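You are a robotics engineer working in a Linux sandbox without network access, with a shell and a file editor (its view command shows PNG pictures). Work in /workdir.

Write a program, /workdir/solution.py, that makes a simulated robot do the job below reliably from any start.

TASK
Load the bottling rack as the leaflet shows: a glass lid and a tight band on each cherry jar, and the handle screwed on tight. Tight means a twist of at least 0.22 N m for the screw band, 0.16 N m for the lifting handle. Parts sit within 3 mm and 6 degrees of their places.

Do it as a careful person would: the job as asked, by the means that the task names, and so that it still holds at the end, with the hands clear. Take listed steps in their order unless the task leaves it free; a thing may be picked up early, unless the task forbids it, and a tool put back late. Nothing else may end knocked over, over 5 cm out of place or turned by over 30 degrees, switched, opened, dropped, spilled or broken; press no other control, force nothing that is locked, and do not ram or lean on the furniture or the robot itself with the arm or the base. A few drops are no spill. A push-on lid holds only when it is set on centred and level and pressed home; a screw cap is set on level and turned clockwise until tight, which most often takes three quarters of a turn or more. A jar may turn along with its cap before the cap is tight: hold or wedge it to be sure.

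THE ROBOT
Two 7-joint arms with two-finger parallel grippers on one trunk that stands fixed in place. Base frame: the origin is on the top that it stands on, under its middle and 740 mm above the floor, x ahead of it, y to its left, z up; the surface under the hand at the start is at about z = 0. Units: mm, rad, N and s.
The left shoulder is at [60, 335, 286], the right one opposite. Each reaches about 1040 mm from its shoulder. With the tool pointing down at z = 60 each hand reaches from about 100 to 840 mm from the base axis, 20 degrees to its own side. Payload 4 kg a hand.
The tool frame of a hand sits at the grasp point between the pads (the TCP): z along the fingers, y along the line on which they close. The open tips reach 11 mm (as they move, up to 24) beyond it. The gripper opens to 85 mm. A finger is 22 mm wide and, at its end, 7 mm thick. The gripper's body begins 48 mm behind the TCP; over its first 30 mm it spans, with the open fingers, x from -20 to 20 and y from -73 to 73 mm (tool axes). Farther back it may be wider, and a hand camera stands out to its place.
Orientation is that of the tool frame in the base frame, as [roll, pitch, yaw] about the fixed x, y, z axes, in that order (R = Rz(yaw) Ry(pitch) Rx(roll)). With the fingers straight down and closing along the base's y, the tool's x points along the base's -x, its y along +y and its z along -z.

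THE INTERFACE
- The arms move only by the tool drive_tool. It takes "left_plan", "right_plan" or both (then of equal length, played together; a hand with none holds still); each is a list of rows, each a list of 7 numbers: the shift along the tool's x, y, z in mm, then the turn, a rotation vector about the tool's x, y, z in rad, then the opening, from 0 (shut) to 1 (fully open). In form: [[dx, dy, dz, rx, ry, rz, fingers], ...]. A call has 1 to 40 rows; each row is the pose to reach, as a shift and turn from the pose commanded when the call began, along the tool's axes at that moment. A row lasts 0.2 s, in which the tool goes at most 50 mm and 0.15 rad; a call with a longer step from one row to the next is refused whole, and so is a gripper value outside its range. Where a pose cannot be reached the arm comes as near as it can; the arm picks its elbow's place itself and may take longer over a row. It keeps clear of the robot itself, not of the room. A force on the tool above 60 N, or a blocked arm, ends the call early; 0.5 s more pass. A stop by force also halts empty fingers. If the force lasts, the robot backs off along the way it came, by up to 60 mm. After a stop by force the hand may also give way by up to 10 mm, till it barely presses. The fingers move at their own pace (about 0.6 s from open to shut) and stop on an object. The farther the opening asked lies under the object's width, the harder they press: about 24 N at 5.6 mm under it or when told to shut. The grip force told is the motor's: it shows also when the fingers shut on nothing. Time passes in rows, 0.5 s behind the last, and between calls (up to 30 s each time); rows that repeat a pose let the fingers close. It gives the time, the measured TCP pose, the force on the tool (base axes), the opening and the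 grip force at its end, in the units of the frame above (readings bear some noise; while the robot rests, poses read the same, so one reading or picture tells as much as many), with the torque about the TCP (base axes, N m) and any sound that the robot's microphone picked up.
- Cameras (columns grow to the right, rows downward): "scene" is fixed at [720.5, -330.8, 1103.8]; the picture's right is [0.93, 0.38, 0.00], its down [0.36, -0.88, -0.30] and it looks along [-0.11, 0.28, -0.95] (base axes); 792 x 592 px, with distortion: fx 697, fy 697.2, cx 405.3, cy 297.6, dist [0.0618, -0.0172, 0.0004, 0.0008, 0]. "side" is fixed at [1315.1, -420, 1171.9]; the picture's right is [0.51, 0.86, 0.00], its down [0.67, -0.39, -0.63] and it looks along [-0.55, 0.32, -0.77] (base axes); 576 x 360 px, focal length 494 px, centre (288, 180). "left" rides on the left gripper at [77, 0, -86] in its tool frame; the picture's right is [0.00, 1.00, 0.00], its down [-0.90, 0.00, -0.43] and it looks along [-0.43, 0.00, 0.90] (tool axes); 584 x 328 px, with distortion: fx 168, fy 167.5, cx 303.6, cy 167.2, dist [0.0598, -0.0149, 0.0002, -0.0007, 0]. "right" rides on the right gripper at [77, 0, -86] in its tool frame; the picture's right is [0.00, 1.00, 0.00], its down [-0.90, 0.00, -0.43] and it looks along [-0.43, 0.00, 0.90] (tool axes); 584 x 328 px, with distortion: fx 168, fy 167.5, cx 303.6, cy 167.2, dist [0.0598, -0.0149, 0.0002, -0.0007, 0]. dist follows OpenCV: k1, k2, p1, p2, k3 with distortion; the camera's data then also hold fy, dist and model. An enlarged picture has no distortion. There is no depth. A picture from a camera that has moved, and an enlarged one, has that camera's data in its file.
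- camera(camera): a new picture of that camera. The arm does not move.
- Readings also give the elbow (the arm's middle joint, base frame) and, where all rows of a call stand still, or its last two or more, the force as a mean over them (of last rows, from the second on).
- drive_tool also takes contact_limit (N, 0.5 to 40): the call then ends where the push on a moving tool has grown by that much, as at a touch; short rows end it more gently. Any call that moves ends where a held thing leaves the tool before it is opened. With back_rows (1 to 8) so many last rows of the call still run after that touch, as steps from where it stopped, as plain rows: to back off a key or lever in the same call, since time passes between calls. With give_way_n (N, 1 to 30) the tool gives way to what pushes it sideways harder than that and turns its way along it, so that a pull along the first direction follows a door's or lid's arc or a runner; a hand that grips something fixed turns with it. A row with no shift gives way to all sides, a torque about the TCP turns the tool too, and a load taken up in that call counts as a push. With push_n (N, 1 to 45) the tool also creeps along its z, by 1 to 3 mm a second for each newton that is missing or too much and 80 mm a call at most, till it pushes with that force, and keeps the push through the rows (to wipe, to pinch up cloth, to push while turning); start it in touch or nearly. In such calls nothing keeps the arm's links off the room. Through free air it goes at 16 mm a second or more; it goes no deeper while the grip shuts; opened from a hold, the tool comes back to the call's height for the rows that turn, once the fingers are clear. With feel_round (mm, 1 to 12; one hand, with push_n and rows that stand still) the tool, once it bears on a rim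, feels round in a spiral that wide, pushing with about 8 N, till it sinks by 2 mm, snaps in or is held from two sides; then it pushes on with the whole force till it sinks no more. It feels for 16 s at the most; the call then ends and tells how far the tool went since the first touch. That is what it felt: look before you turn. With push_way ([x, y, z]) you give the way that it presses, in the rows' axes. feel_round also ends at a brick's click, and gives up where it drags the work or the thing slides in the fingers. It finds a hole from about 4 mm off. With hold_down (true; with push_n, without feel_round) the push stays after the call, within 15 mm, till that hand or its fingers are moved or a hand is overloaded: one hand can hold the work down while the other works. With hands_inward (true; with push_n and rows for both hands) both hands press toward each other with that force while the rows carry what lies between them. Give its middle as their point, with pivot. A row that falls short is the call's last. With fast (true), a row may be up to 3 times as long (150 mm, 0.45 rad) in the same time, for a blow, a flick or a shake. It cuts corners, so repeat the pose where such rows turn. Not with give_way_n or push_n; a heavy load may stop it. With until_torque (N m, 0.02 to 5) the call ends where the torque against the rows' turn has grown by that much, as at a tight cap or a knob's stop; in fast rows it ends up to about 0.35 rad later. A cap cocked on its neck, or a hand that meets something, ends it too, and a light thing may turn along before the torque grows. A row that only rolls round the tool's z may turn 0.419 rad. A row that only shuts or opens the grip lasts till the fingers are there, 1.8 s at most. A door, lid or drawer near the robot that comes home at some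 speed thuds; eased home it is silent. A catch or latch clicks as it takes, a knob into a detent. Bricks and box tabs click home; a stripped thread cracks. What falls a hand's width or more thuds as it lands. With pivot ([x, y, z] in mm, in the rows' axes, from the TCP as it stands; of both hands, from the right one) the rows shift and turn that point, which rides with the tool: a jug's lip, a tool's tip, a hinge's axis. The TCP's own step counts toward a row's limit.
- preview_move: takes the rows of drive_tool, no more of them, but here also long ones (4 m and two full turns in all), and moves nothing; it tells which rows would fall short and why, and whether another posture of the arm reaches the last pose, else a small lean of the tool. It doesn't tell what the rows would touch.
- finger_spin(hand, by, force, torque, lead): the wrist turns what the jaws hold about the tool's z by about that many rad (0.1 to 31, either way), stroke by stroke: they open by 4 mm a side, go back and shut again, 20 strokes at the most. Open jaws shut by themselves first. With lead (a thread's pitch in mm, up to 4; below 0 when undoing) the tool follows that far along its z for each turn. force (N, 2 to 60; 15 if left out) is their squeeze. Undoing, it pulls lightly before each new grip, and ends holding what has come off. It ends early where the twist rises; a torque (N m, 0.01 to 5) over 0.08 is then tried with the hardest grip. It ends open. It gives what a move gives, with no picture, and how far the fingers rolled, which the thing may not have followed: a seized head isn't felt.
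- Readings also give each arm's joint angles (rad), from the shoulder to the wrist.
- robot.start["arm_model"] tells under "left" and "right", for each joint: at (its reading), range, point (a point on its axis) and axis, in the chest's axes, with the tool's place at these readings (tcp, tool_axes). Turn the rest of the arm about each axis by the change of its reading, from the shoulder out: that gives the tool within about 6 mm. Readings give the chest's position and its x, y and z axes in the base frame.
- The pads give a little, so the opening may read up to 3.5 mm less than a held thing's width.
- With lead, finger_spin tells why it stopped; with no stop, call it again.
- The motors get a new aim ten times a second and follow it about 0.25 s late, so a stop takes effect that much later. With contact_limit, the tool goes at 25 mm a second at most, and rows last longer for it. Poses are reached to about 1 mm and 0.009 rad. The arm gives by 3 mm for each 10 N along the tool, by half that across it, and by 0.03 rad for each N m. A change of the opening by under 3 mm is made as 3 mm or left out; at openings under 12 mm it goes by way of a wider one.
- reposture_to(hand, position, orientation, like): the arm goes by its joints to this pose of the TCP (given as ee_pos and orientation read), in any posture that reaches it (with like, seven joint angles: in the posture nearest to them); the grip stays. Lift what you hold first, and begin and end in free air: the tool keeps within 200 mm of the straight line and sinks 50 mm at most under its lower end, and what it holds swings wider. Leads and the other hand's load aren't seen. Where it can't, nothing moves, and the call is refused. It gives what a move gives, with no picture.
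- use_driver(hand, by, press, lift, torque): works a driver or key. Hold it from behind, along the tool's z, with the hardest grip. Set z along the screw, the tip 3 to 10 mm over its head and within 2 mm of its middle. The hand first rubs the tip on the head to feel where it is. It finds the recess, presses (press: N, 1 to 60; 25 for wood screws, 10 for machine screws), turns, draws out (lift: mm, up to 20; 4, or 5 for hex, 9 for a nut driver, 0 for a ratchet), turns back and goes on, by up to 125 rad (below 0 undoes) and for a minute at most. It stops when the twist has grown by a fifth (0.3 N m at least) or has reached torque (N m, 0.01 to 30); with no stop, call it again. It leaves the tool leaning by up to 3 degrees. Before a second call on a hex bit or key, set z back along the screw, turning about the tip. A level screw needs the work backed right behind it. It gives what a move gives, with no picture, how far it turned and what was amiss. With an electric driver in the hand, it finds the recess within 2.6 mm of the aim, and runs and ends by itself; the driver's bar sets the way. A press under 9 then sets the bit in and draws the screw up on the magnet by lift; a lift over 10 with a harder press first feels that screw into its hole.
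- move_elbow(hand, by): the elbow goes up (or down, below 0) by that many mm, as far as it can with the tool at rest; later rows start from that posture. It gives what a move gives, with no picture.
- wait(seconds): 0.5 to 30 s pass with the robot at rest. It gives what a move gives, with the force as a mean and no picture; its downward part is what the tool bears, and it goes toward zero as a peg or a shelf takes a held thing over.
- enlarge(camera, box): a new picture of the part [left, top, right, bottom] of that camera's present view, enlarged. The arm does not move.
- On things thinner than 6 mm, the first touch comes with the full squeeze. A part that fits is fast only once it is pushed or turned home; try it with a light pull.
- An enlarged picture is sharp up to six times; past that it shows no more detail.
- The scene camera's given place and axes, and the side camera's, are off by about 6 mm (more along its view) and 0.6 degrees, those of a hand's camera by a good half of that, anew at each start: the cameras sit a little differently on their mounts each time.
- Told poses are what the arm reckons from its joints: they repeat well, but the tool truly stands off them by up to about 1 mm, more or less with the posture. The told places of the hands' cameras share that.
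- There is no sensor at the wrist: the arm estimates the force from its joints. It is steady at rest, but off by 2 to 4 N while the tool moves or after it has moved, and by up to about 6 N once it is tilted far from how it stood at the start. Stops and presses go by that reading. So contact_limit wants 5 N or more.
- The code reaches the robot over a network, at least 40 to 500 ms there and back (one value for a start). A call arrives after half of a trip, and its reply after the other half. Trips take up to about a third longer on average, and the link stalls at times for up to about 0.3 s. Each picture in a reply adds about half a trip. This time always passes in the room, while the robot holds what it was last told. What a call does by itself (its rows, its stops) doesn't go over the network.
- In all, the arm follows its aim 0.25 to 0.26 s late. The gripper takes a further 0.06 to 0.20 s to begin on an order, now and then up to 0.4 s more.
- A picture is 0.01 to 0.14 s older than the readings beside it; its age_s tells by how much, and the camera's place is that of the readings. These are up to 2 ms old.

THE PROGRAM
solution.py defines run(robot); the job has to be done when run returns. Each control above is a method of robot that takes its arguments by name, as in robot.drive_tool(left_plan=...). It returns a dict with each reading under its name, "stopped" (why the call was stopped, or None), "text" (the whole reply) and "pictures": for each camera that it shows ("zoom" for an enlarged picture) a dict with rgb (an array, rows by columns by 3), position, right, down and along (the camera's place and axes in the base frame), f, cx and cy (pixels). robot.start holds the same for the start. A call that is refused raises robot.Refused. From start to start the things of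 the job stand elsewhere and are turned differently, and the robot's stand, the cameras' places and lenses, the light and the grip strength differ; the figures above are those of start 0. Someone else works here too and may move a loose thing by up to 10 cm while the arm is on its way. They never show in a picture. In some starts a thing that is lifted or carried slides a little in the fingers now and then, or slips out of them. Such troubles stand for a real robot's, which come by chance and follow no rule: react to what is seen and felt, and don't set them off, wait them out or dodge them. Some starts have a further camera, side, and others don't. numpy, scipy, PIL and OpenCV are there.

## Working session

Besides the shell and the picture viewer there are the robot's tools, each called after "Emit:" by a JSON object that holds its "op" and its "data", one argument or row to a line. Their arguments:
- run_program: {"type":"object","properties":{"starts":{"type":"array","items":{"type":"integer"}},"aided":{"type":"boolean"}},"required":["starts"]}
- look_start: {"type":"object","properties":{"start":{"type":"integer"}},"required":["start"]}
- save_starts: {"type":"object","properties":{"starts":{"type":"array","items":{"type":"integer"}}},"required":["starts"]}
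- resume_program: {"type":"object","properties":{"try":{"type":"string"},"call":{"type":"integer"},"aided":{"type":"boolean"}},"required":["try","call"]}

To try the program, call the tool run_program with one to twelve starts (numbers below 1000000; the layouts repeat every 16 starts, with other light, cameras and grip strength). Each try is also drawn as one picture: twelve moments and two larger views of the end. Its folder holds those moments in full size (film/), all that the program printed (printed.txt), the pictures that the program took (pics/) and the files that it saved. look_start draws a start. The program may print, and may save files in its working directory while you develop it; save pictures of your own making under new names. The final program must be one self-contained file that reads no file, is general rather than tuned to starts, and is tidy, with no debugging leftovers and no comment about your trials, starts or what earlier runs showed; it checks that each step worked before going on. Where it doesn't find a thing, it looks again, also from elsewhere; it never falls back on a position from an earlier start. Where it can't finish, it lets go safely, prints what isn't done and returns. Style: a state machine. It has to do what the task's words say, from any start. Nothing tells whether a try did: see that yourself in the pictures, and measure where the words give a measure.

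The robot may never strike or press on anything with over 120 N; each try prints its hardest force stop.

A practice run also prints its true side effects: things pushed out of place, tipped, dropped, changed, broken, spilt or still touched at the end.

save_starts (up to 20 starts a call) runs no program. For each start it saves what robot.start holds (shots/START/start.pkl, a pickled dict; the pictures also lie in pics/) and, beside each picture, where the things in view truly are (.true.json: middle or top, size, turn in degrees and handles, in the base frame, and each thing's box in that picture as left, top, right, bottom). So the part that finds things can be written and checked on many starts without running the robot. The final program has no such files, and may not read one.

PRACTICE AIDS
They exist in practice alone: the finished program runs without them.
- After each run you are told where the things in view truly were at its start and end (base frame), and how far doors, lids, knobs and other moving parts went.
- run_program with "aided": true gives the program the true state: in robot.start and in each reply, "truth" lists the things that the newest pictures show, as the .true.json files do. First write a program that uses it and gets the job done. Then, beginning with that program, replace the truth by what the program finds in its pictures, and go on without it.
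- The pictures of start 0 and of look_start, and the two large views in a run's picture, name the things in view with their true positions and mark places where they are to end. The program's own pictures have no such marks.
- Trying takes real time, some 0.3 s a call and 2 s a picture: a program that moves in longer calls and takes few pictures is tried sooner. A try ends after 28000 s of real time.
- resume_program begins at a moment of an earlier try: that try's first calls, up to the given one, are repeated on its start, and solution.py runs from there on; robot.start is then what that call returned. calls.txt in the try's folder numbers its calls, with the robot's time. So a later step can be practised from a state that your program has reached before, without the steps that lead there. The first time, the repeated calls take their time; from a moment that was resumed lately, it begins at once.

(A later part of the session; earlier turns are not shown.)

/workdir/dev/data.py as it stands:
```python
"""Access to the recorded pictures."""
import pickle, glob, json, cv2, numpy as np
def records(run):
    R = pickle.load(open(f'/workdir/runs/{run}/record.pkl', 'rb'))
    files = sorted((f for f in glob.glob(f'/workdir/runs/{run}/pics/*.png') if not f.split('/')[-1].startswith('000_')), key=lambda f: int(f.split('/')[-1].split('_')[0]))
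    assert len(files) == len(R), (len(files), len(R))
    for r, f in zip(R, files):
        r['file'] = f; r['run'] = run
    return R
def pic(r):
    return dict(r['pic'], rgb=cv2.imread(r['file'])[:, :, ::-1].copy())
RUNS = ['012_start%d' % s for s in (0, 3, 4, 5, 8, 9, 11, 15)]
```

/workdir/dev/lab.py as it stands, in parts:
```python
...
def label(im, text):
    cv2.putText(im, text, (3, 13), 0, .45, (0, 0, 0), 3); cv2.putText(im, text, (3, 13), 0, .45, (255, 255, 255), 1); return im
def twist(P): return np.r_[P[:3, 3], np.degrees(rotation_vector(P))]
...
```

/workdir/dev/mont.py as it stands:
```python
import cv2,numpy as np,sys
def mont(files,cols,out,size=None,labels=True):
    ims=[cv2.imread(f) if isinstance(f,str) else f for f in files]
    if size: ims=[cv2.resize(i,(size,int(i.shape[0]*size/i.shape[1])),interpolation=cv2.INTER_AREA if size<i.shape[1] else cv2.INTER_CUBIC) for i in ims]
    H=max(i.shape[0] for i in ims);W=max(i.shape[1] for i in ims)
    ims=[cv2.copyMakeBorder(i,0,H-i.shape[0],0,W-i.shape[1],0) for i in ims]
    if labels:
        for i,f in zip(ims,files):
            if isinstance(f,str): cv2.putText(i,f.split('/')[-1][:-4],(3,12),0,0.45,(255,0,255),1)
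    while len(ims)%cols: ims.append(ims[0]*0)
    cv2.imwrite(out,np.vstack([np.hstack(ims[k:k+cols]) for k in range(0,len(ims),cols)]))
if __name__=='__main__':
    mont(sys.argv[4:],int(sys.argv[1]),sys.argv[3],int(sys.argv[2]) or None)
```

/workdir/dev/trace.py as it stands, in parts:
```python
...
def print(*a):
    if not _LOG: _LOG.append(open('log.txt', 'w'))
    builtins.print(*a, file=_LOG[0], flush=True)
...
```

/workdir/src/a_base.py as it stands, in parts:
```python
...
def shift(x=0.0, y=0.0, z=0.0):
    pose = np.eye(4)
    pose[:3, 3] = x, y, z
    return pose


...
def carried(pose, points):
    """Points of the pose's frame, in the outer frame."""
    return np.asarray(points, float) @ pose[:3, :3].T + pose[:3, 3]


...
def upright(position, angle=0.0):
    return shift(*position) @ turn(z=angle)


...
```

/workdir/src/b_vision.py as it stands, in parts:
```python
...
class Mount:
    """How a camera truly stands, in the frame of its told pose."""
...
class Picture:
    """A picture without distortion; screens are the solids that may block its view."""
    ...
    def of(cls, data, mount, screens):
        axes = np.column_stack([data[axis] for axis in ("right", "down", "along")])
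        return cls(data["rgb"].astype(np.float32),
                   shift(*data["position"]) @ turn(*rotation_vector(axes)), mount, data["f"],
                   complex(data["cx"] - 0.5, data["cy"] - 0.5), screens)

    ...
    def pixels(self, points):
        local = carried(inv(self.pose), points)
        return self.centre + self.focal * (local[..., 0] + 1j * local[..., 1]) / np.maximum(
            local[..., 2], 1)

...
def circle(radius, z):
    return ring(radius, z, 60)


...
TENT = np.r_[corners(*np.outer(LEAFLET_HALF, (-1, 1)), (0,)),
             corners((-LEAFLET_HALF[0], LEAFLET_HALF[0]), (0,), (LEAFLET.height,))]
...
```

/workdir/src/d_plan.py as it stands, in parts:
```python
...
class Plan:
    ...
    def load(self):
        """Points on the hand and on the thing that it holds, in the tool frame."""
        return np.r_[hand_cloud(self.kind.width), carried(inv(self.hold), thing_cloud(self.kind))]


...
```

```bash
cd /workdir && cat src/d_plan.py
```

```text
# ------------------------------------------------------------------------------- planning

PLAY = 12           # the fingers open this much wider than a thing
LIFT = 16           # a thing is raised this far before it travels
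HOVER = 9           # and stops this far over its seat
FIRST_TURN = 0.9    # takes a screwed part into its thread
FLAT = np.radians(3.5)
RACK_FEET = corners((-70, 70), (-70, 70), (0,))


@dataclass
class Plan:
    """How one thing is taken and where it is set down."""
    arm: Arm
    thing: Thing
    hold: np.ndarray            # the tool's pose in the thing's frame
    goal: np.ndarray = None     # the thing's pose when it is set down
    place: int = None           # on the rack; None for a free spot
    cost: float = 0.0

    @property
    def kind(self):
        return self.thing.kind

    @property
    def grasp(self):
        return self.thing.pose @ self.hold

    @property
    def release(self):
        return self.goal @ self.hold

    @property
    def hover(self):
        rise = HOVER if self.place is None else HOVER + self.kind.entry - self.kind.seat
        return self.goal @ shift(z=rise) @ self.hold

    @property
    def load(self):
        """Points on the hand and on the thing that it holds, in the tool frame."""
        return np.r_[hand_cloud(self.kind.width), carried(inv(self.hold), thing_cloud(self.kind))]


def hold_on(kind, angle, pitch=0.0):
    """The tool's pose in a thing's frame, for a heading and a lean about the line of closing."""
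    tip = max(kind.tip, 4 + 11 * abs(np.sin(pitch)))
    return (turn(z=angle + (np.pi / 2 if kind is RACK else 0)) @ shift(z=tip) @ turn(y=pitch)
            @ FLIP @ shift(z=-finger_reach(kind.width)))


def drawn_back(tool, kind):
    """The pose behind a grasp from which the hand's camera has the whole thing before it."""
    return tool @ shift(z=-(kind.height - kind.tip + 45))


def headings(kind):
    return np.arange(kind.sides) * TAU / kind.sides


def spread(items, cost, count, alike):
    """The cheapest items, no two of them alike."""
    chosen = []
    for item in sorted(items, key=cost):
        if len(chosen) < count and not any(alike(item, other) for other in chosen):
            chosen.append(item)
    return chosen


def best_spots(spots):
    return spread(spots, lambda spot: spot[0], 5, lambda a, b: apart(a[1], b[1]) < 40)


class Planner:
    """Chooses the arm, the grasp, the place and the way."""

    def __init__(self, world, arms):
        self.world, self.arms = world, arms

    def terrain(self, without=None):
        return Terrain([thing for thing in self.world.things() if thing is not without])

    def travel(self, arm, joints, goal, terrain, load=None):
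        """The way to a tool pose and the joint angles at its end, or None for both."""
        start = arm.forward(joints)[0]
        roll = arm.roll_between(joints, start, goal)
        if load is None:
            hand = np.r_[hand_cloud(FULL_OPENING), hand_cloud(55), hand_cloud(20)[::3]]
            path = terrain.route(arm, hand, start, goal, roll, gap=25, step=45)
        else:
            path = terrain.route(arm, load, start, goal, roll, gap=11, step=30)
        joints = arm.follow(joints, path)
        return (None, None) if joints is None else (path, joints)

    def hand_cost(self, arm, tool, kind, terrain):
        """A cost for taking or leaving a thing at a tool pose."""
        back = drawn_back(tool, kind)
        strain = arm.strain(tool, back)
        if strain == np.inf:
            return strain
        between = shift(*(back[:3, 3] - tool[:3, 3]) / 3) @ tool
        cloud = np.r_[hand_cloud(kind.width), hand_cloud(kind.width + PLAY)]
        return strain + terrain.crowding(cloud, (tool, between, back))

    def grasps(self, thing, terrain, pitches):
        """Plans without a goal, one for each way to take the thing."""
        plans = []
        for arm, angle, pitch in itertools.product(self.arms, headings(thing.kind), pitches):
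            plan = Plan(arm, thing, hold_on(thing.kind, angle, pitch))
            plan.cost = self.hand_cost(arm, plan.grasp, thing.kind, terrain)
            if plan.cost < np.inf:
                roll = arm.roll_between(arm.joints, arm.pose, plan.grasp)
                wound = abs(roll - arm.roll_sign * arm.joints[6])
                plan.cost += (3 * abs(pitch) + 1.5 * tilt(plan.grasp @ FLIP) + 0.4 * abs(roll)
                              + max(0, wound - 2) + (1.5 if arm.resting else 0))
                plans.append(plan)
        return spread(plans, lambda plan: plan.cost, 16, lambda a, b: a.arm is b.arm and norm(
            rotation_vector(inv(a.hold) @ b.hold)) < 0.33)

    def with_goal(self, plan, goal, place, terrain):
        """The plan completed by a goal."""
        plan = Plan(plan.arm, plan.thing, plan.hold, goal, place, plan.cost)
        roll = wrapped(heading(plan.release) - heading(plan.grasp))
        tool = plan.release if place is None else plan.hover
        plan.cost += 0.6 * abs(roll) + self.hand_cost(plan.arm, tool, plan.kind, terrain)
        return plan

    def carry(self, plan, joints, terrain):
        """The way from a grasp to the hover over the goal, if the arm can finish from there."""
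        arm = plan.arm
        lifted = shift(z=LIFT) @ arm.forward(joints)[0]
        joints = arm.follow(joints, [lifted])
        if joints is None:
            return None
        path, joints = self.travel(arm, joints, plan.hover, terrain, plan.load)
        if path is None:
            return None
        screwed = plan.kind.pitch and plan.place is not None
        last = plan.release @ turn(z=FIRST_TURN if screwed else 0)
        if arm.follow(joints, [plan.release, last, drawn_back(last, plan.kind)]) is None:
            return None
        return [lifted, *path]

    def first_feasible(self, plans, terrain):
        """The cheapest plan that the arm can carry out from where it is."""
        surroundings = self.terrain()
        arrivals = {}
        for plan in sorted((p for p in plans if p.cost < np.inf), key=lambda p: p.cost)[:120]:
            arm, key = plan.arm, id(plan.hold)
            if key not in arrivals:
                way, joints = self.travel(arm, arm.joints, drawn_back(plan.grasp, plan.kind),
                                          surroundings)
                arrivals[key] = way, arm.follow(joints, [plan.grasp]) if way else None
            way, joints = arrivals[key]
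            onward = self.carry(plan, joints, terrain) if joints is not None else None
            if onward and arm.can_follow([*way, plan.grasp, *onward, plan.release]):
                return plan
        return None

    def fitting(self, thing, places):
        """A plan that takes a flat-lying part straight to a place on the rack."""
        if tilt(thing.pose) > FLAT:
            return None
        kind, terrain = thing.kind, self.terrain(without=thing)
        grasps = self.grasps(thing, terrain, [0.0])
        seats = {place: self.world.seat(place, kind.seat) for place in places}
        angles = headings(kind)[::max(1, kind.sides // 8)]
        for place in sorted(places, key=lambda place: -apart(seats[place], thing.pose)):
            plan = self.first_feasible(
                [self.with_goal(grasp, seats[place] @ turn(z=angle), place, terrain)
                 for grasp in grasps for angle in angles], terrain)
            if plan:
                return plan
        return None

    def board_spots(self, border, spacing):
        grid = corners(*(np.arange(border - half, half - border + 1, spacing)
                         for half in BOARD_HALF), (BOARD.height,))
        return [upright(point) for point in carried(self.world.board.pose, grid)]

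    def free_spots(self, thing, places):
        """Clear, flat spots on the board from which the part can be taken to the rack."""
        world, kind = self.world, thing.kind
        others = [other for other in world.things() if other not in (thing, world.board)]
        terrain = Terrain(others)
        seats = [world.seat(place, kind.seat) @ hold_on(kind, 0) for place in places]
        spots = []
        disc = np.concatenate([ring(radius, 5, 24) for radius in (0, 12, 24, kind.radius + 8)])
        for spot in self.board_spots(40, 15):
            tool = spot @ hold_on(kind, 0)
            strain = min(arm.strain(tool, drawn_back(tool, kind)) + min(map(arm.strain, seats))
                         for arm in self.arms)
            cost = terrain.crowding(disc, [spot])
            if cost + strain < np.inf and apart(spot, thing.pose) > 30:
                spots.append((2 * (cost + strain) + apart(spot, thing.pose) / 60
                              + apart(spot, world.rack.pose) / 150, spot))
        return best_spots(spots)

    def rack_spots(self):
        """Clear spots on the board where the rack stands on all its feet."""
        world, rack = self.world, self.world.rack
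        terrain = Terrain([thing for thing in world.things() if thing not in (rack, world.board)])
        plate = corners(*[np.linspace(-84, 84, 15)] * 2, (5,))
        spots = []
        for spot in self.board_spots(88, 10):
            spot = spot @ turn(z=heading(rack.pose))
            cost = terrain.crowding(plate, [spot])
            if cost < np.inf and world.inside_board(carried(spot, RACK_FEET)).min() > 8:
                spots.append((cost + apart(spot, rack.pose) / 30, spot))
        return best_spots(spots)

    def rack_is_firm(self):
        """Whether the rack has all its feet on the board, or lies wholly beside it."""
        world, pose = self.world, self.world.rack.pose
        return tilt(pose) < np.radians(2) and (
            world.inside_board(carried(pose, RACK_FEET)).min() > 0
            or world.inside_board(carried(pose, thing_cloud(RACK))).max() < 0)

    def settings(self, grasp, spots, terrain):
        """Plans that set a grasped thing on the spots; a lid or band may drop the last bit."""
        kind, plans = grasp.kind, []
        pitch = -rotation_vector(inv(hold_on(kind, heading(grasp.hold))) @ grasp.hold)[1]
        for (cost, spot), share in itertools.product(spots, (0, 0.5, 1)):
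            rest = np.clip(-share * pitch, -0.35, 0.35)
            if share and (abs(pitch) < 0.1 or kind not in (LID, BAND)):
                continue
            for roll in (0,) if kind is RACK else (0, -0.7, 0.7):
                goal = (upright(spot[:3, 3], heading(grasp.thing.pose) + roll)
                        @ turn(z=heading(grasp.hold)) @ turn(y=rest) @ turn(z=-heading(grasp.hold)))
                low = carried(goal, thing_cloud(kind))[:, 2].min()
                plan = self.with_goal(grasp, shift(z=spot[2, 3] - low) @ goal, None, terrain)
                plan.cost += cost + 4 * abs(rest)
                plans.append(plan)
        return plans

    def staging(self, thing, places):
        """A plan that moves a thing to a spot where it lies flat and in good reach."""
        terrain = self.terrain(without=thing)
        spots = self.rack_spots() if thing.kind is RACK else self.free_spots(thing, places)
        pitches = np.radians([0] if thing.kind is RACK else np.arange(-50, 51, 10))
        return self.first_feasible(
            [plan for grasp in self.grasps(thing, terrain, pitches)
             for plan in self.settings(grasp, spots, terrain)], terrain)
```

```bash
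cd /workdir && cat src/e_job.py dev/trace.py
```

```text
# ------------------------------------------------------------------------------- the job

class State(Enum):
    SURVEY = auto()
    CHOOSE = auto()
    APPROACH = auto()
    GRASP = auto()
    CARRY = auto()
    SET_DOWN = auto()
    TIGHTEN = auto()
    LET_GO = auto()
    RECOVER = auto()
    INSPECT = auto()
    FINISH = auto()


class Job:
    """The state machine: each state is a method that gives the next state."""
    SETBACKS = 30
    MOVES = 70

    def __init__(self, robot):
        self.link = Link(robot)
        self.arms = [Arm(self.link, side) for side in ("right", "left")]
        self.world = World()
        self.planner = Planner(self.world, self.arms)
        self.eyes = Eyes(self.link, self.world)
        self.plan = None
        self.holding = False
        self.count = Counter()

    def run(self):
        state = State.SURVEY
        while state is not State.FINISH:
            try:
                state = getattr(self, state.name.lower())()
            except Setback as setback:
                print(f"{state.name.lower()}: {setback}")
                self.count["setbacks"] += 1
                state = State.RECOVER
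            if self.count["setbacks"] > self.SETBACKS or self.count["moves"] > self.MOVES:
                state = State.FINISH
        self.finish()

    # Moves that several states share.

    def go(self, arm, goal, opening=None):
        """Take the empty hand to a pose."""
        path, _ = self.planner.travel(arm, arm.joints, goal, self.planner.terrain())
        if path is None:
            raise Setback(f"the {arm.side} arm has no way to its next pose")
        arm.move(path, opening=opening)

    def park(self, arm):
        """Take an empty hand aside and bring its arm into the rest posture."""
        if arm.resting:
            return
        pose, terrain = arm.pose, self.planner.terrain()
        inward = arm.shoulder[:2] + (pose[:2, 3] - arm.shoulder[:2]) * 400 / norm(
            pose[:2, 3] - arm.shoulder[:2])
        for goal in (arm.rest, upright((*inward, arm.rest[2, 3]), heading(pose)) @ FLIP):
            path, _ = self.planner.travel(arm, arm.joints, goal, terrain)
            if path and arm.can_follow(path):
                arm.move(path, opening=FULL_OPENING)
                break
        else:
            arm.move([shift(z=max(0, arm.rest[2, 3] - pose[2, 3])) @ pose])
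        if not arm.resting:
            arm.reset_posture()

    def take_turn(self, arm):
        """Clear the table for one arm."""
        for other in self.arms:
            if other is not arm:
                self.park(other)

    def views(self, arm, point, height, angles):
        """Take the hand in turn to those poses over a point that it can reach."""
        bearing = np.arctan2(*(point[:2] - arm.shoulder[:2])[::-1])
        for angle in angles:
            goal = upright((*point[:2], height), bearing + angle) @ FLIP @ shift(x=-25)
            path, _ = self.planner.travel(arm, arm.joints, goal, self.planner.terrain())
            if path and arm.can_follow(path):
                arm.move(path, opening=FULL_OPENING)
                yield

    def calibrate(self, arm):
        """Find how the hand's camera sits, from views of the rack all round."""
        self.take_turn(arm)
        views = self.views(arm, self.world.rack.pose[:3, 3], 190, (-1.9, 0.0, 1.9))
        if not self.eyes.calibrate(arm, views):
            raise Setback(f"the {arm.side} hand's camera doesn't find the rack")

    def check_hold(self):
        if abs(self.plan.arm.width - self.plan.kind.width + 0.5) > 3.5:
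            raise Setback(f"the {self.plan.kind.name} is not in the fingers")

    # The states.

    def survey(self):
        """With both arms aside, find everything on the table."""
        for arm in self.arms:
            if self.world.rack is None and arm.pose[2, 3] < arm.rest[2, 3] - 40:
                arm.move([shift(z=arm.rest[2, 3] - arm.pose[2, 3]) @ arm.pose])
            self.park(arm)
        self.eyes.survey()
        return State.CHOOSE

    def choose(self):
        """Plan the next move that the leaflet asks for."""
        world, planner = self.world, self.planner
        kind, places = world.next_step()
        if kind is None:
            return State.INSPECT
        if not any(world.stacks) and not planner.rack_is_firm():
            self.plan = planner.staging(world.rack, [])
            if self.plan:
                return State.APPROACH
        busy = [arm for arm in self.arms if not arm.resting]
        parts = [thing for thing in world.loose if thing.kind is kind]
        parts.sort(key=lambda thing: apart(thing.pose, world.rack.pose) + sum(
            min(200, 100 * arm.strain(thing.pose @ hold_on(kind, 0))) for arm in busy))
        for thing in parts:
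            self.plan = planner.fitting(thing, places) or planner.staging(thing, places)
            if self.plan:
                return State.APPROACH
        raise Setback(f"no {kind.name} can be reached" if parts else f"no {kind.name} is in sight")

    def approach(self):
        """Go before the thing and look where exactly it is."""
        plan, arm = self.plan, self.plan.arm
        if not self.eyes.calibrated(arm):
            self.calibrate(arm)
            return State.CHOOSE
        self.count["moves"] += 1
        self.take_turn(arm)
        self.go(arm, drawn_back(plan.grasp, plan.kind), opening=plan.kind.width + PLAY)
        planned, was_flat = plan.grasp, tilt(plan.thing.pose) <= FLAT
        self.eyes.look_at(arm, plan.thing)
        terrain = self.planner.terrain(without=plan.thing)
        if (norm(plan.grasp[:3, 3] - planned[:3, 3]) > 20 or tilt(inv(planned) @ plan.grasp) > 0.2
                or was_flat != (tilt(plan.thing.pose) <= FLAT)
                or self.planner.hand_cost(arm, plan.grasp, plan.kind, terrain) == np.inf):
            return State.CHOOSE
        return State.GRASP

    def grasp(self):
        plan, arm = self.plan, self.plan.arm
        over = plan.grasp @ shift(z=-(plan.kind.height - plan.kind.tip + 8))
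        arm.move([over], step=25)
        for _ in range(2):
            left = arm.feel_to(plan.grasp, 9)
            if left < 2:
                break
        else:
            raise Setback(f"the fingers met something {left:.0f} mm before the grasp")
        arm.grip(0)
        self.check_hold()
        self.holding = True
        return State.CARRY

    def carry(self):
        plan, arm = self.plan, self.plan.arm
        path = self.planner.carry(plan, arm.joints, self.planner.terrain(without=plan.thing))
        if path is None:
            raise Setback(f"there is no way to carry the {plan.kind.name}")
        arm.move(path, step=30)
        self.check_hold()
        return State.SET_DOWN

    def aim(self):
        """Look how the thing sits in the hand and where its seat is, and hover over that."""
        plan, arm = self.plan, self.plan.arm
        for _ in range(3):
            plan.hold = self.eyes.look_in_hand(arm, plan.kind, plan.hold)
            if plan.place is not None:
                seat = self.eyes.look_at_seat(arm, plan.kind, plan.hold, plan.place)
                angle = heading(arm.pose @ inv(plan.hold)) - heading(seat)
                if plan.kind in (JAR, HANDLE):
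                    angle -= wrapped(angle, TAU / plan.kind.sides)
                plan.goal = seat @ turn(z=angle)
            error = inv(arm.pose) @ plan.hover
            arm.move([plan.hover], step=15)
            self.check_hold()
            if plan.place is None or norm(error[:3, 3]) < 5 and tilt(error) < 0.06:
                return

    def set_down(self):
        """Lower the thing till it bears, and make sure that it went in."""
        plan, arm = self.plan, self.plan.arm
        for _ in range(3):
            self.aim()
            if plan.place is None:
                arm.feel_to(shift(z=-4) @ plan.release, 12 if plan.kind is RACK else 7)
                return State.LET_GO
            for limit in (8, 8, 12):
                proud = arm.feel_to(plan.goal @ shift(z=-5) @ plan.hold, limit) - 5
                if proud < 2:
                    break
            self.check_hold()
            if proud < 2.5:
                return State.TIGHTEN if plan.kind.pitch else State.LET_GO
            print(f"the {plan.kind.name} stands {proud:.0f} mm proud of its seat")
            arm.move([plan.hover], step=15)
        raise Setback(f"the {plan.kind.name} doesn't go into its seat")

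    def regrip(self, axis, turned):
        """Open, roll back as far as the wrist goes and take the part again, centred."""
        plan, arm, kind = self.plan, self.plan.arm, self.plan.kind
        arm.grip(FULL_OPENING if kind is HANDLE else kind.width + PLAY)
        depth = min(kind.pitch * turned / TAU, kind.seat - kind.home)
        angle = heading(inv(axis) @ arm.pose)
        centred = axis @ shift(z=-depth) @ hold_on(kind, angle)
        arm.move([centred])
        back = arm.room_to_roll(-1)
        if kind is HANDLE:
            back -= back % np.pi
        if back:
            arm.roll(-back)
        arm.move([centred @ turn(z=-back)])
        arm.grip(0)
        self.check_hold()

    def tighten(self):
        """Turn a band or the handle clockwise, stroke by stroke, till it is tight."""
        plan, arm, kind = self.plan, self.plan.arm, self.plan.kind
        axis, start = plan.goal, arm.pose
        arm.move([axis @ shift(z=-kind.pitch * angle / TAU) @ turn(z=-angle) @ inv(axis) @ start
                  for angle in np.linspace(0, FIRST_TURN, 8)[1:]])
        self.holding = False
        self.world.loose.remove(plan.thing)
        self.world.stacks[plan.place].append(kind)
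        turned = FIRST_TURN
        free_run = (kind.seat - kind.home) / kind.pitch * TAU - 0.7
        while turned < free_run:
            self.regrip(axis, turned)
            stroke = min(arm.room_to_roll(1), free_run - turned + 0.01)
            if stroke < 0.01:
                raise Setback("the wrist has no room to turn")
            turned += arm.roll(stroke, kind.pitch)[0]
        tight = self.twist_band() if kind is BAND else self.twist_handle(axis, turned)
        if not tight:
            raise Setback(f"the {kind.name} doesn't come tight")
        return State.LET_GO

    def twist_band(self):
        arm = self.plan.arm
        for _ in range(2):
            reply = self.link.call("finger_spin", hand=arm.side, by=5.0, force=30, torque=0.33,
                                   lead=1.5)
            arm.opening = min(arm.width / FULL_OPENING, 1.0)
            if "rose to the torque" in (reply["stopped"] or ""):
                return True
        return False

    def twist_handle(self, axis, turned):
        arm, limit = self.plan.arm, turned + 2 * TAU
        while turned < limit:
            if arm.room_to_roll(1) < 1.2:
                self.regrip(axis, turned)
            slack = arm.twist
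            angle, stopped = arm.roll(min(arm.room_to_roll(1) - 0.3, 2), HANDLE.pitch, rate=0.07,
                                      until_torque=0.4)
            turned += angle
            for _ in range(5 if stopped else 0):
                if arm.twist - slack > 0.5 and arm.twist > 0.45:
                    return True
                turned += arm.roll(0.03)[0]
        return False

    def let_go(self):
        """Open, draw back and look whether the thing stands as it should."""
        plan, arm, world = self.plan, self.plan.arm, self.world
        plan.thing.pose = arm.pose @ inv(plan.hold)
        arm.grip(plan.kind.width + PLAY)
        self.holding = False
        arm.move([drawn_back(arm.pose, plan.kind)], step=25)
        if plan.place is None:
            position = plan.thing.pose[:3, 3]
            plan.thing.pose = upright((*position[:2], world.ground(position)),
                                      heading(plan.thing.pose))
            self.eyes.look_at(arm, plan.thing)
            return State.CHOOSE
        if plan.thing in world.loose:
            world.loose.remove(plan.thing)
            world.stacks[plan.place].append(plan.kind)
        if not self.eyes.sits_right(arm, plan.place):
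            world.stacks[plan.place].pop()
            world.loose.append(plan.thing)
            raise Setback(f"the {plan.kind.name} doesn't sit in its place")
        return State.CHOOSE

    def recover(self):
        """Put down what is held, free the hand and look at everything anew."""
        plan, self.plan = self.plan, None
        if plan:
            arm = plan.arm
            if self.holding and arm.width > plan.kind.width - 4:
                arm.feel_to(shift(z=-130) @ arm.pose, 8)
            self.holding = False
            if arm.width < plan.kind.width + PLAY - 3:
                arm.grip(plan.kind.width + PLAY)
            arm.move([drawn_back(arm.pose, plan.kind)], step=25)
        return State.SURVEY

    def inspect(self):
        """With the hands clear, look the whole rack over."""
        for arm in self.arms:
            self.park(arm)
        self.eyes.survey()
        return State.FINISH if self.world.next_step()[0] is None else State.CHOOSE

    def finish(self):
        kind, places = self.world.next_step()
        print("The rack is loaded." if kind is None else f"Not done: {len(places)} x {kind.name}")


def run(robot):
    Job(robot).run()

# ---- development only: tracing
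import builtins, time as _time, traceback
_LOG = []
def print(*a):
    if not _LOG: _LOG.append(open('log.txt', 'w'))
    builtins.print(*a, file=_LOG[0], flush=True)
def _traced(name):
    f = getattr(Job, name)
    def g(self, *a, **k):
        c = _time.process_time(); t = self.link.readings['t']
        try:
            return f(self, *a, **k)
        finally:
            p = self.plan
            s = ''
            if p and name == 'choose':
                s = '%s %s at %s tilt %.0f -> %s %s pitch %.0f cost %.1f' % (p.arm.side, p.kind.name, p.thing.pose[:3, 3].round(), np.degrees(tilt(p.thing.pose)), p.place, p.goal[:3, 3].round(), np.degrees(tilt(p.hold @ FLIP)), p.cost)
            elif p: s = 'z %.1f w %.1f F %s Tz %.2f q %s' % (p.arm.pose[2, 3], p.arm.width, p.arm.reading('wrist_force').round(), p.arm.twist, p.arm.joints.round(1))
            print('[%.0f +%.0f cpu %.1f] %s' % (t, self.link.readings['t'] - t, _time.process_time() - c, name), s)
    setattr(Job, name, g)
for _s in State:
    _traced(_s.name.lower())
_call = Link.call
def _logged(self, name, **k):
    r = _call(self, name, **k)
    for l in r.get('text', '').split('\n'):
        if l.startswith('sound') or 'thud' in l or 'crack' in l or 'click' in l or 'out of reach' in l or (name == 'preview_move' and 'short' in l) or l.startswith('fingers rolled'):
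            print('    |', name, l[:200])
    if r.get('stopped') and 'as much as was asked' not in r['stopped']: print('    |', name, 'stopped:', r['stopped'])
    if 'truth' in r: _watch(self, r['truth'])
    return r
_seen = {}
def _watch(link, truth):
    tools = [np.array(link.readings[s + '_ee_pos']) for s in ('left', 'right')]
    for t in truth:
        old = _seen.get(t['name'], [])
        c = np.array(t['centre'])
        if _seen.get('init') and min([norm(c - o) for o in old] + [999]) > 6 and min(norm(c - p) for p in tools) > 75:
            print('    * t %.0f' % link.readings['t'], t['name'], 'now at', t['centre'], 'tilt', t['tilt'], 'tools', [p.round() for p in tools])
        _seen.setdefault(t['name'], []).append(c) if min([norm(c - o) for o in old] + [999]) > 1 else None
    _seen['init'] = True
Link.call = _logged
_run = run
def run(robot):
    np.set_printoptions(suppress=True, linewidth=200)
    try:
        _run(robot)
    except Exception:
        print(traceback.format_exc()); builtins.print('CRASH')
    builtins.print(open('log.txt').read().strip().split('\n')[-2][:100])
```

```bash
cd /workdir && cat /tmp/t1.py /tmp/t8.py /tmp/t9.py; cat dev/fake.py; cat dev/fk.sh; ls runs; ls shots | head -50
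```

```text
exec(open('/workdir/dev/lab.py').read())
cal={}
for run in RUNS:
    R=records(run); start_truth(run)
    for side in ('left','right'):
        c=[r for r in R if r['tag']=='calib' and r['cam']==side]
        if not c: continue
        m=Mount(); true=[t for t in true_things(c[0]['truth']) if t.kind is RACK][0]; rack=Thing(RACK,true.pose.copy())
        ps=[Picture.of(pic(r),m,screens(r['tool'],r['width'])).behind(fitted_true(r)) for r in c]
        F=[Freedom(m,(4,4,4,.01,.01,.01)),Freedom(rack,(10,10,0.01,0.001,0.001,.1))]
        for reach in (12,2):
            S=[Sighting(p,rack) for p in ps]; adjust(S,F,reach)
        print(run[4:],side,twist(m.pose),twist(inv(true.pose)@rack.pose)[[0,1,5]],np.array([s.match() for s in S]))
        cal[run,side]=m.pose,rack.pose
pickle.dump(cal,open('/tmp/cal.pkl','wb'))
exec(open('/workdir/dev/lab.py').read())
rng=np.random.default_rng(0); bad=[]
for name in sys.argv[1:]:
    kind=KINDS[name]; E=[]; t0=time.time()
    for r,p,t in close_looks(kind,('look',)):
        f=Finder(true_world(r['run'])); m,pose=f.near(p,kind,middle(kind,t.pose)+(*rng.uniform(-12,12,2),0),16)
        e=error(kind,t.pose,pose); E.append(np.r_[m,e])
        if norm(e[:3])>3 or e[3]>3 or abs(e[4])>3 or tilt(t.pose)>.02:
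            print(' ',r['run'][4:],r['file'][-12:-9],'tilt %.0f'%np.degrees(tilt(t.pose)),E[-1])
        if norm(e[:3])>3 or e[3]>4 or abs(e[4])>3: bad.append(label(draw(p,[Sighting(p,Thing(kind,pose))],2,400),str(E[-1])))
    E=np.array(E); print(name,len(E),'match',np.percentile(E[:,0],[0,10,50]),'mean',E[:,1:].mean(0),'sd',E[:,1:].std(0),'s/look %.2f'%((time.time()-t0)/len(E)))
if bad: mont(bad[:8],4,'/tmp/bad_%s.png'%sys.argv[1])
exec(open('/workdir/dev/lab.py').read())
rng=np.random.default_rng(0); bad=[]
for name in sys.argv[1:]:
    kind=KINDS[name]; E=[]; D=[]; t0=time.time(); L=None
    for r,p,t in close_looks(kind,('look','held')):
        f=Finder(true_world(r['run']))
        if r['tag']=='look':
            m,pose=f.near(p,kind,middle(kind,t.pose),4); L=(middle(kind,pose)-middle(kind,t.pose))@r['tool'][:3,:3]; continue
        T=r['tool']; g=shift(*T[:3,0]*L[0])@r['guess']; hold=inv(g)@T
        m,pose=f.in_hand(p,kind,T,hold)
        def err(a,b):
            ax=(b[:3,2]-a[:3,2])@T[:3,:3]; return np.r_[(b[:3,3]-a[:3,3])@T[:3,:3],np.degrees(ax[:2])]
        e=err(g,pose); E.append(np.r_[m,e])
        pads=T@shift(z=finger_reach(kind.width)-8); d=(rng.uniform(-3,3),rng.uniform(0,7),rng.uniform(-.15,.15))
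        g2=pads@inv(shift(d[0],0,d[1])@turn(y=d[2]))@inv(pads)@g
        m2,pose2=f.in_hand(p,kind,T,inv(g2)@T); e2=err(pose,pose2); D.append(e2)
        if norm(e[:3])>2 or abs(e[3:]).max()>2 or abs(e2[0])>1.5 or abs(e2[3])>4:
            print(' ',r['run'][4:],r['file'][-12:-9],'tilt %.0f'%np.degrees(tilt(t.pose)),E[-1],'slid',round(m2,2),e2)
            bad.append(label(draw(p,[Sighting(p,Thing(kind,pose2 if abs(e2[0])>1.5 or abs(e2[3])>4 else pose))],2,400),r['file'][-12:-9]+str(e2)))
    E=np.array(E); print(name,len(E),'match',np.percentile(E[:,0],[0,10,50]),'med',np.median(E[:,1:],0),'mad',1.5*np.median(abs(E[:,1:]-np.median(E[:,1:],0)),0),'slid med',np.median(D,0),'mad',1.5*np.median(np.abs(D-np.median(D,0)),0),'s %.2f'%((time.time()-t0)/len(E)))
if bad: mont(bad[:8],4,'/tmp/bad_%s.png'%sys.argv[1])
"""Kinematic stand-in for the robot, to test the logic.  usage: fake.py LAYOUT..."""
import sys, os, json, pickle, types, numpy as np
def load(parts):
    m = types.ModuleType('sol'); sys.modules['sol'] = m
    exec(compile(''.join(open('/workdir/' + p).read() for p in parts), 'sol', 'exec'), m.__dict__); return m
class Refused(Exception): pass
class Fake:
    Refused = Refused
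    def __init__(s, m, n, shuffle=None):
        s.m = m; st = pickle.load(open(f'/workdir/shots/{n}/start.pkl', 'rb')); th = {}
        for c in ['scene', 'side', 'left', 'right']:
            for t in json.load(open(f'/workdir/shots/{n}/pics/000_{c}.true.json'))['things']: th[(t['name'], tuple(t['centre']))] = t
        s.things = m.true_things(list(th.values()))
        if not any(t.kind is m.LEAFLET for t in s.things): s.things.append(m.Thing(m.LEAFLET, m.true_things.board @ m.shift(370, 274)))
        s.start = st; s.t = 0; L = m.Link(s); s.arm = {h: m.Arm(L, h) for h in ('left', 'right')}
        s.q = {h: a.joints for h, a in s.arm.items()}; s.w = {h: 85. for h in s.arm}; s.held = {h: None for h in s.arm}; s.tw = 0
        s.start.update({k: v for k, v in s.reply().items() if k != 'pictures'})
    def reply(s, stopped=None, text=''):
        m = s.m; r = dict(stopped=stopped, text=text, t=s.t, pictures={}); N = {v: k for k, v in m.NAMES.items()}
        for h, a in s.arm.items():
            T = a.forward(s.q[h])[0]
            r.update({h + '_ee_pos': T[:3, 3], h + '_orientation': m.Rotation.from_matrix(T[:3, :3]).as_euler('xyz'), h + '_joint angles': s.q[h], h + '_grip_width': s.w[h], h + '_wrist_force': [0, 0, 0], h + '_ft_torque': [0, 0, s.tw]})
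        r['truth'] = [dict(name=N[t.kind], pose=t.pose, centre=m.carried(t.pose, (0, 0, t.kind.height / 2)), yaw=np.degrees(m.heading(t.pose)), tilt=0) for t in s.things]
        return r
    def ik(s, a, q, G):
        m = s.m
        for _ in range(30):
            T, A, P = a.forward(q); e = np.r_[(G[:3, 3] - T[:3, 3]) / 1000, .3 * m.rotation_vector(G[:3, :3] @ T[:3, :3].T)]
            if np.linalg.norm(e) < 5e-5: break
            J = np.r_[np.cross(A, T[:3, 3] - P).T / 1000, .3 * A.T]
            q = np.clip(q + J.T @ np.linalg.solve(J @ J.T + 1e-4 * np.eye(6), e), a.limits[:, 0], a.limits[:, 1])
        return q
    def floor(s, t):
        m = s.m; rack = [x for x in s.things if x.kind is m.RACK][0]; p = t.pose[:3, 3]
        if t is not rack and any(m.apart(rack.pose @ m.shift(*P, 0), t.pose) < 4 for P in m.PLACES): return rack.pose[2, 3] + t.kind.seat
        return m.World(board=[x for x in s.things if x.kind is m.BOARD][0]).ground(p)
    def drive_tool(s, left_plan=None, right_plan=None, contact_limit=None, until_torque=None):
        m = s.m; h = 'left' if left_plan else 'right'; rows = left_plan or right_plan; a = s.arm[h]; B = a.forward(s.q[h])[0]; prev = np.eye(4); s.t += .8
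        assert 1 <= len(rows) <= 40
        for r in rows:
            M = m.shift(*r[:3]) @ m.turn(*r[3:6]); d = np.linalg.inv(prev) @ M; prev = M; rv = m.rotation_vector(d)
            assert np.linalg.norm(d[:3, 3]) <= 50 and np.linalg.norm(rv) <= (.419 if np.abs(rv[:2]).max() < 1e-6 else .15), (d, rv)
            s.t += .2; s.q[h] = s.ik(a, s.q[h], B @ M); T = a.forward(s.q[h])[0]
            if r[6] == 0 and not s.held[h]:
                c = [t for t in s.things if t.kind.width and np.linalg.norm(m.carried(t.pose, (0, 0, t.kind.tip)) - m.carried(T, (0, 0, m.finger_reach(t.kind.width)))) < 10]
                c.sort(key=lambda t: -t.kind.width if t.kind is not m.JAR else 0)
                s.w[h] = c[0].kind.width if c else 0
                if c: s.held[h] = (c[0], np.linalg.inv(T) @ c[0].pose)
            elif r[6] > 0:
                s.w[h] = r[6] * 85; s.tw = 0
                if s.held[h]:
                    t = s.held[h][0]; z = s.floor(t)
                    t.pose = m.upright((*t.pose[:2, 3], z - (t.kind.seat - t.kind.home if z > 12 else 0)), m.heading(t.pose)); s.held[h] = None
            if s.held[h]:
                t, H = s.held[h]; t.pose = T @ H
                if contact_limit and m.carried(t.pose, m.thing_cloud(t.kind))[:, 2].min() < s.floor(t) + 1: return s.reply('the force on the tool changed by as much as was asked')
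                if until_torque and r[5] > .6: s.tw = .8; return s.reply('the torque grew by the amount asked')
            # collision audit
            skip = s.held[h][0] if s.held[h] else None
            near = [t for t in s.things if t is not skip and not (t.kind.width and np.linalg.norm(m.carried(np.linalg.inv(T) @ t.pose, (0, 0, t.kind.tip))[:2]) < 12)]
            if s.audit and m.Terrain(near).gap(m.carried(T, m.hand_cloud(int(s.w[h]))), 0) < 0: m.print('  !! COLLISION', h, T[:3, 3].round())
        return s.reply()
    audit = True
    def preview_move(s, **k): s.t += .3; return dict(text='every row is in reach', stopped=None)
    def reposture_to(s, hand, position, orientation, like): s.q[hand] = np.array(like); s.t += 3; return s.reply()
    def finger_spin(s, hand, **k):
        s.drive_tool(**{hand + '_plan': [[0, 0, 0, 0, 0, 0, .75]]}); s.t += 10; return s.reply('the twist at the wrist rose to the torque asked for')
    def camera(s, **k): s.t += .4; return s.reply()
    enlarge = wait = camera
if __name__ == '__main__':
    for n in sys.argv[1:]:
        os.makedirs(f'/tmp/fake/{n}', exist_ok=True); os.chdir(f'/tmp/fake/{n}')
        m = load(['src/a_base.py', 'dev/truth_eyes.py', 'src/c_motion.py', 'src/d_plan.py', 'src/e_job.py', 'dev/trace.py'])
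        f = Fake(m, n); m.run(f); L = open('log.txt').read()
        print('layout', n, 't %.0f' % f.t, 'moves', L.count('] approach'), 'recover', L.count('] recover'), 'collisions', L.count('!!'), 'staged', L.count('-> None'))
#!/bin/bash
cd /workdir; echo "$@" | tr ' ' '\n' | OMP_NUM_THREADS=1 xargs -P2 -n1 python3 dev/fake.py 2>&1 | paste - - | sort -k1.1,1.0 | cut -c1-200
002_start0
004_start10
005_start26
006_start26
006_start42
006_start58
007_start10
008_start106
008_start26
008_start42
008_start58
008_start74
008_start90
009_start26
009_start42
009_start58
010_start0
010_start11
010_start15
010_start3
010_start8
010_start9
011_start15
012_start0
012_start11
012_start15
012_start3
012_start4
012_start5
012_start8
012_start9
0
1
10
11
12
13
14
15
16
17
18
19
2
20
21
22
23
24
25
26
27
28
29
3
30
31
4
5
6
7
8
9
```

```bash
cd /workdir && cat > /tmp/t12.py <<'E'
exec(open('/workdir/dev/lab.py').read())
NOM=shift(77,0,-86); NOM[:3,:3]=np.array([[0,1,0],[-.9025,0,-.4307],[-.4307,0,.9025]]).T
for run in RUNS[:3]:
    R=records(run)
    for side in ('left','right'):
        D=np.array([twist(inv(NOM)@inv(r['tool'])@Picture.of(dict(r['pic'],rgb=np.zeros((2,2,3))),None,[]).told) for r in R if r['cam']==side])
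        if len(D): print(run,side,len(D),D.mean(0),D.std(0))
        W=np.array([r['pic']['position']-carried(r['tool'],(77,0,-86)) for r in R if r['cam']==side])
        if len(D): print('   world',W.mean(0),W.std(0))
E
OMP_NUM_THREADS=1 python3 /tmp/t12.py
```

```text
012_start0 left 26 [ 0.11 -0.58  0.36  0.01  0.01 -0.03] [1.03 0.77 0.36 0.05 0.04 0.04]
   world [ 0.92 -0.99 -0.56] [0.16 0.23 0.19]
012_start0 right 44 [ 0.01  1.14 -0.52  0.02 -0.03 -0.03] [0.53 0.39 0.32 0.04 0.04 0.04]
   world [-0.97 -0.55  0.88] [0.22 0.17 0.16]
012_start3 left 22 [ 0.8   0.39  0.6   0.05  0.01 -0.02] [0.45 0.4  0.37 0.03 0.03 0.04]
   world [ 0.09 -1.1  -0.37] [0.33 0.29 0.32]
012_start3 right 53 [-0.25  0.57 -0.58  0.02  0.04 -0.02] [0.35 0.42 0.28 0.05 0.04 0.04]
   world [-0.64 -0.14  0.72] [0.25 0.2  0.21]
012_start4 left 29 [ 0.65 -0.02  0.65  0.05 -0.04 -0.07] [0.5  1.02 0.52 0.11 0.06 0.04]
   world [ 0.47 -1.33 -0.52] [0.17 0.25 0.22]
012_start4 right 44 [-0.46  0.84 -0.68  0.08 -0.02 -0.06] [0.52 0.59 0.35 0.08 0.1  0.06]
   world [-1.05 -0.29  0.89] [0.23 0.21 0.22]
```

```bash
cd /workdir && cat > /tmp/t13.py <<'E'
exec(open('/workdir/dev/lab.py').read())
ims=[]
for run in RUNS[:8]:
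    R=records(run); r=[r for r in R if r['tag']=='survey'][0]
    ims.append(label(cv2.resize(cv2.imread(r['file']),None,fx=.62,fy=.62,interpolation=cv2.INTER_AREA),run))
mont(ims,3,'/tmp/m.png')
E
OMP_NUM_THREADS=1 python3 /tmp/t13.py; cat dev/mont.py
```

```text
import cv2,numpy as np,sys
def mont(files,cols,out,size=None,labels=True):
    ims=[cv2.imread(f) if isinstance(f,str) else f for f in files]
    if size: ims=[cv2.resize(i,(size,int(i.shape[0]*size/i.shape[1])),interpolation=cv2.INTER_AREA if size<i.shape[1] else cv2.INTER_CUBIC) for i in ims]
    H=max(i.shape[0] for i in ims);W=max(i.shape[1] for i in ims)
    ims=[cv2.copyMakeBorder(i,0,H-i.shape[0],0,W-i.shape[1],0) for i in ims]
    if labels:
        for i,f in zip(ims,files):
            if isinstance(f,str): cv2.putText(i,f.split('/')[-1][:-4],(3,12),0,0.45,(255,0,255),1)
    while len(ims)%cols: ims.append(ims[0]*0)
    cv2.imwrite(out,np.vstack([np.hstack(ims[k:k+cols]) for k in range(0,len(ims),cols)]))
if __name__=='__main__':
    mont(sys.argv[4:],int(sys.argv[1]),sys.argv[3],int(sys.argv[2]) or None)
```

View /tmp/m.png

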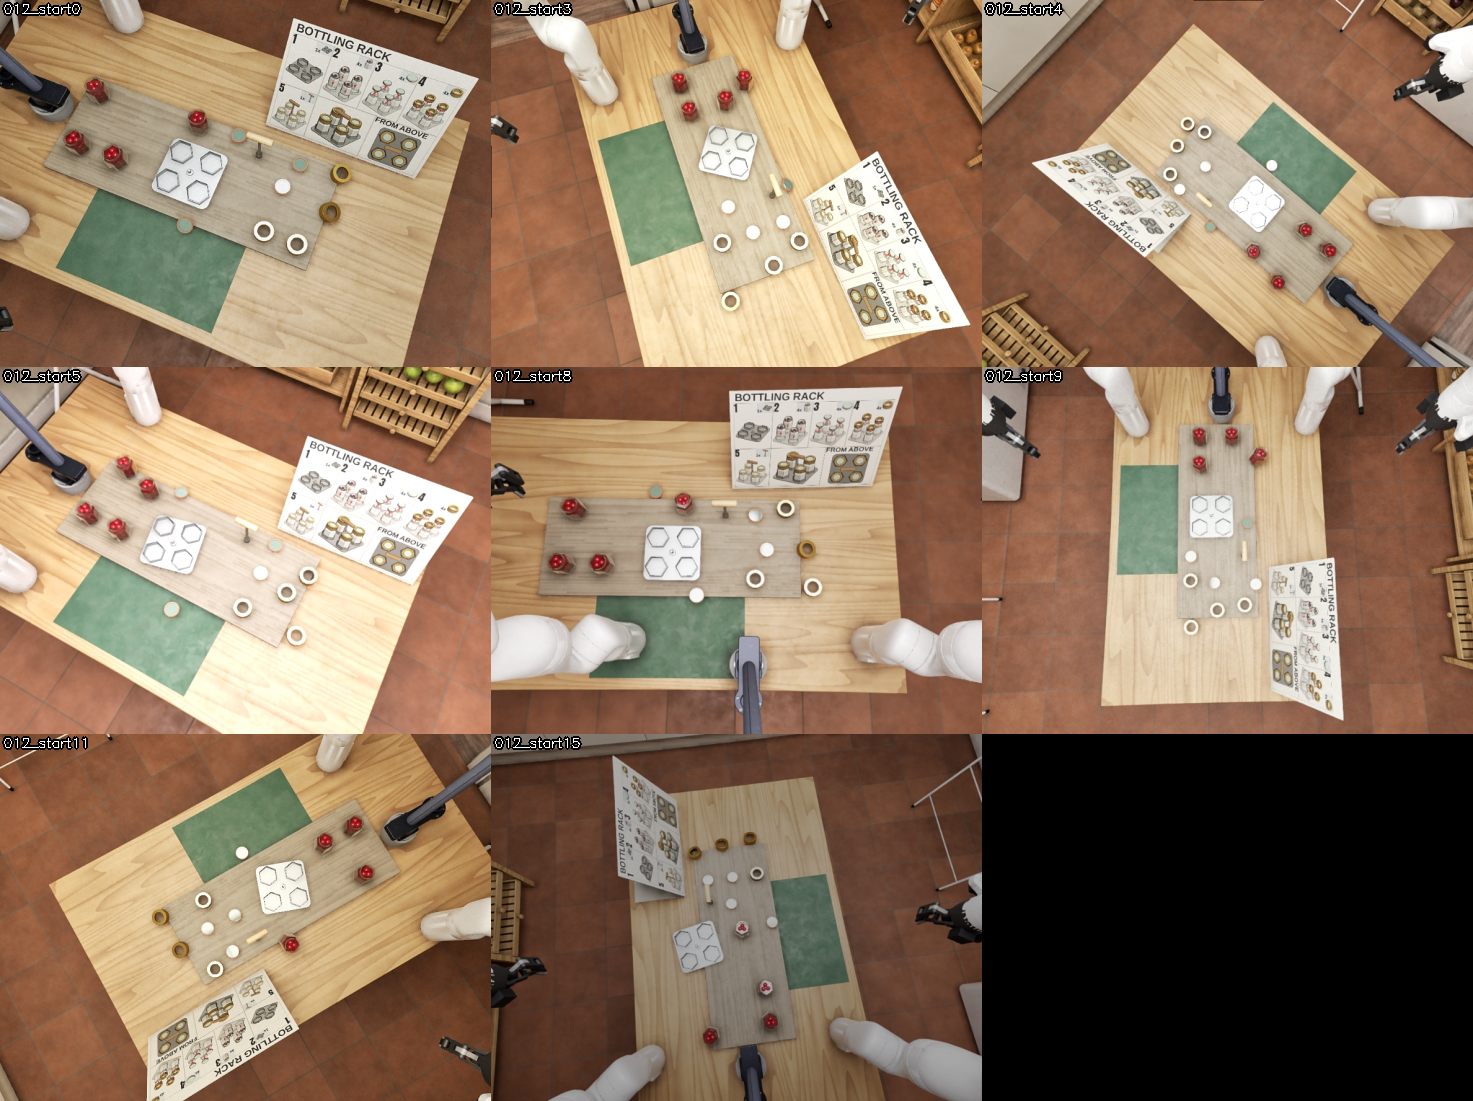

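```bash
cd /workdir && cat > /tmp/t14.py <<'E'
exec(open('/workdir/dev/lab.py').read())
import json
ims=[]
for s,cam in ((0,'scene'),(4,'scene'),(15,'scene'),(0,'side'),(3,'side'),(0,'left')):
    st=pickle.load(open(f'/workdir/shots/{s}/start.pkl','rb')); d=st['pictures'][cam]
    T=[t for c in ('scene','side','left') for t in json.load(open(f'/workdir/shots/{s}/pics/000_{c}.true.json'))['things'] if 'leaflet' in t['name']]
    print(T[0]); t=T[0]
    P=upright((*t['centre'][:2],0),np.radians(t['yaw']))
    rgb=d['rgb']
    if 'dist' in d: rgb=cv2.undistort(rgb,np.array([[d['f'],0,d['cx']-.5],[0,d['f'],d['cy']-.5],[0,0,1]]),np.array(d['dist']))
    p=Picture.of(dict(d,rgb=rgb),Mount(),[]); px=p.pixels(carried(P,TENT)); z=3
    im=cv2.resize(rgb[:,:,::-1],None,fx=z,fy=z,interpolation=cv2.INTER_CUBIC)
    for a in px: cv2.circle(im,(int(a.real*z+1),int(a.imag*z+1)),5,(255,0,255),-1)
    c=px.mean()*z; h=max(np.ptp(px.real),np.ptp(px.imag))*z*.65; box=480
    ims.append(cv2.warpAffine(im,np.array([[box/2/h,0,box/2-c.real*box/2/h],[0,box/2/h,box/2-c.imag*box/2/h]]),(box,box)))
mont(ims,3,'/tmp/m.png')
E
OMP_NUM_THREADS=1 python3 /tmp/t14.py
```

```text
{'name': 'bottling rack leaflet', 'centre': [773.0, 260.0, 133.0], 'size': [420.0, 193.0, 265.0], 'yaw': 0.0, 'tilt': 0, 'foot_top_z': [0.0, 265.0], 'box': [429, 26, 773, 289]}
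{'name': 'bottling rack leaflet', 'centre': [800.0, 246.0, 133.0], 'size': [420.0, 193.0, 265.0], 'yaw': 1.0, 'tilt': 0, 'foot_top_z': [0.0, 265.0], 'box': [80, 230, 338, 417]}
{'name': 'bottling rack leaflet', 'centre': [830.0, 261.0, 133.0], 'size': [420.0, 193.0, 265.0], 'yaw': 0.0, 'tilt': 0, 'foot_top_z': [0.0, 265.0], 'box': [196, 35, 313, 264]}
{'name': 'bottling rack leaflet', 'centre': [773.0, 260.0, 133.0], 'size': [420.0, 193.0, 265.0], 'yaw': 0.0, 'tilt': 0, 'foot_top_z': [0.0, 265.0], 'box': [429, 26, 773, 289]}Traceback (most recent call last):
  File "/tmp/t14.py", line 7, in <module>
    print(T[0]); t=T[0]
          ~^^^
IndexError: list index out of range
```

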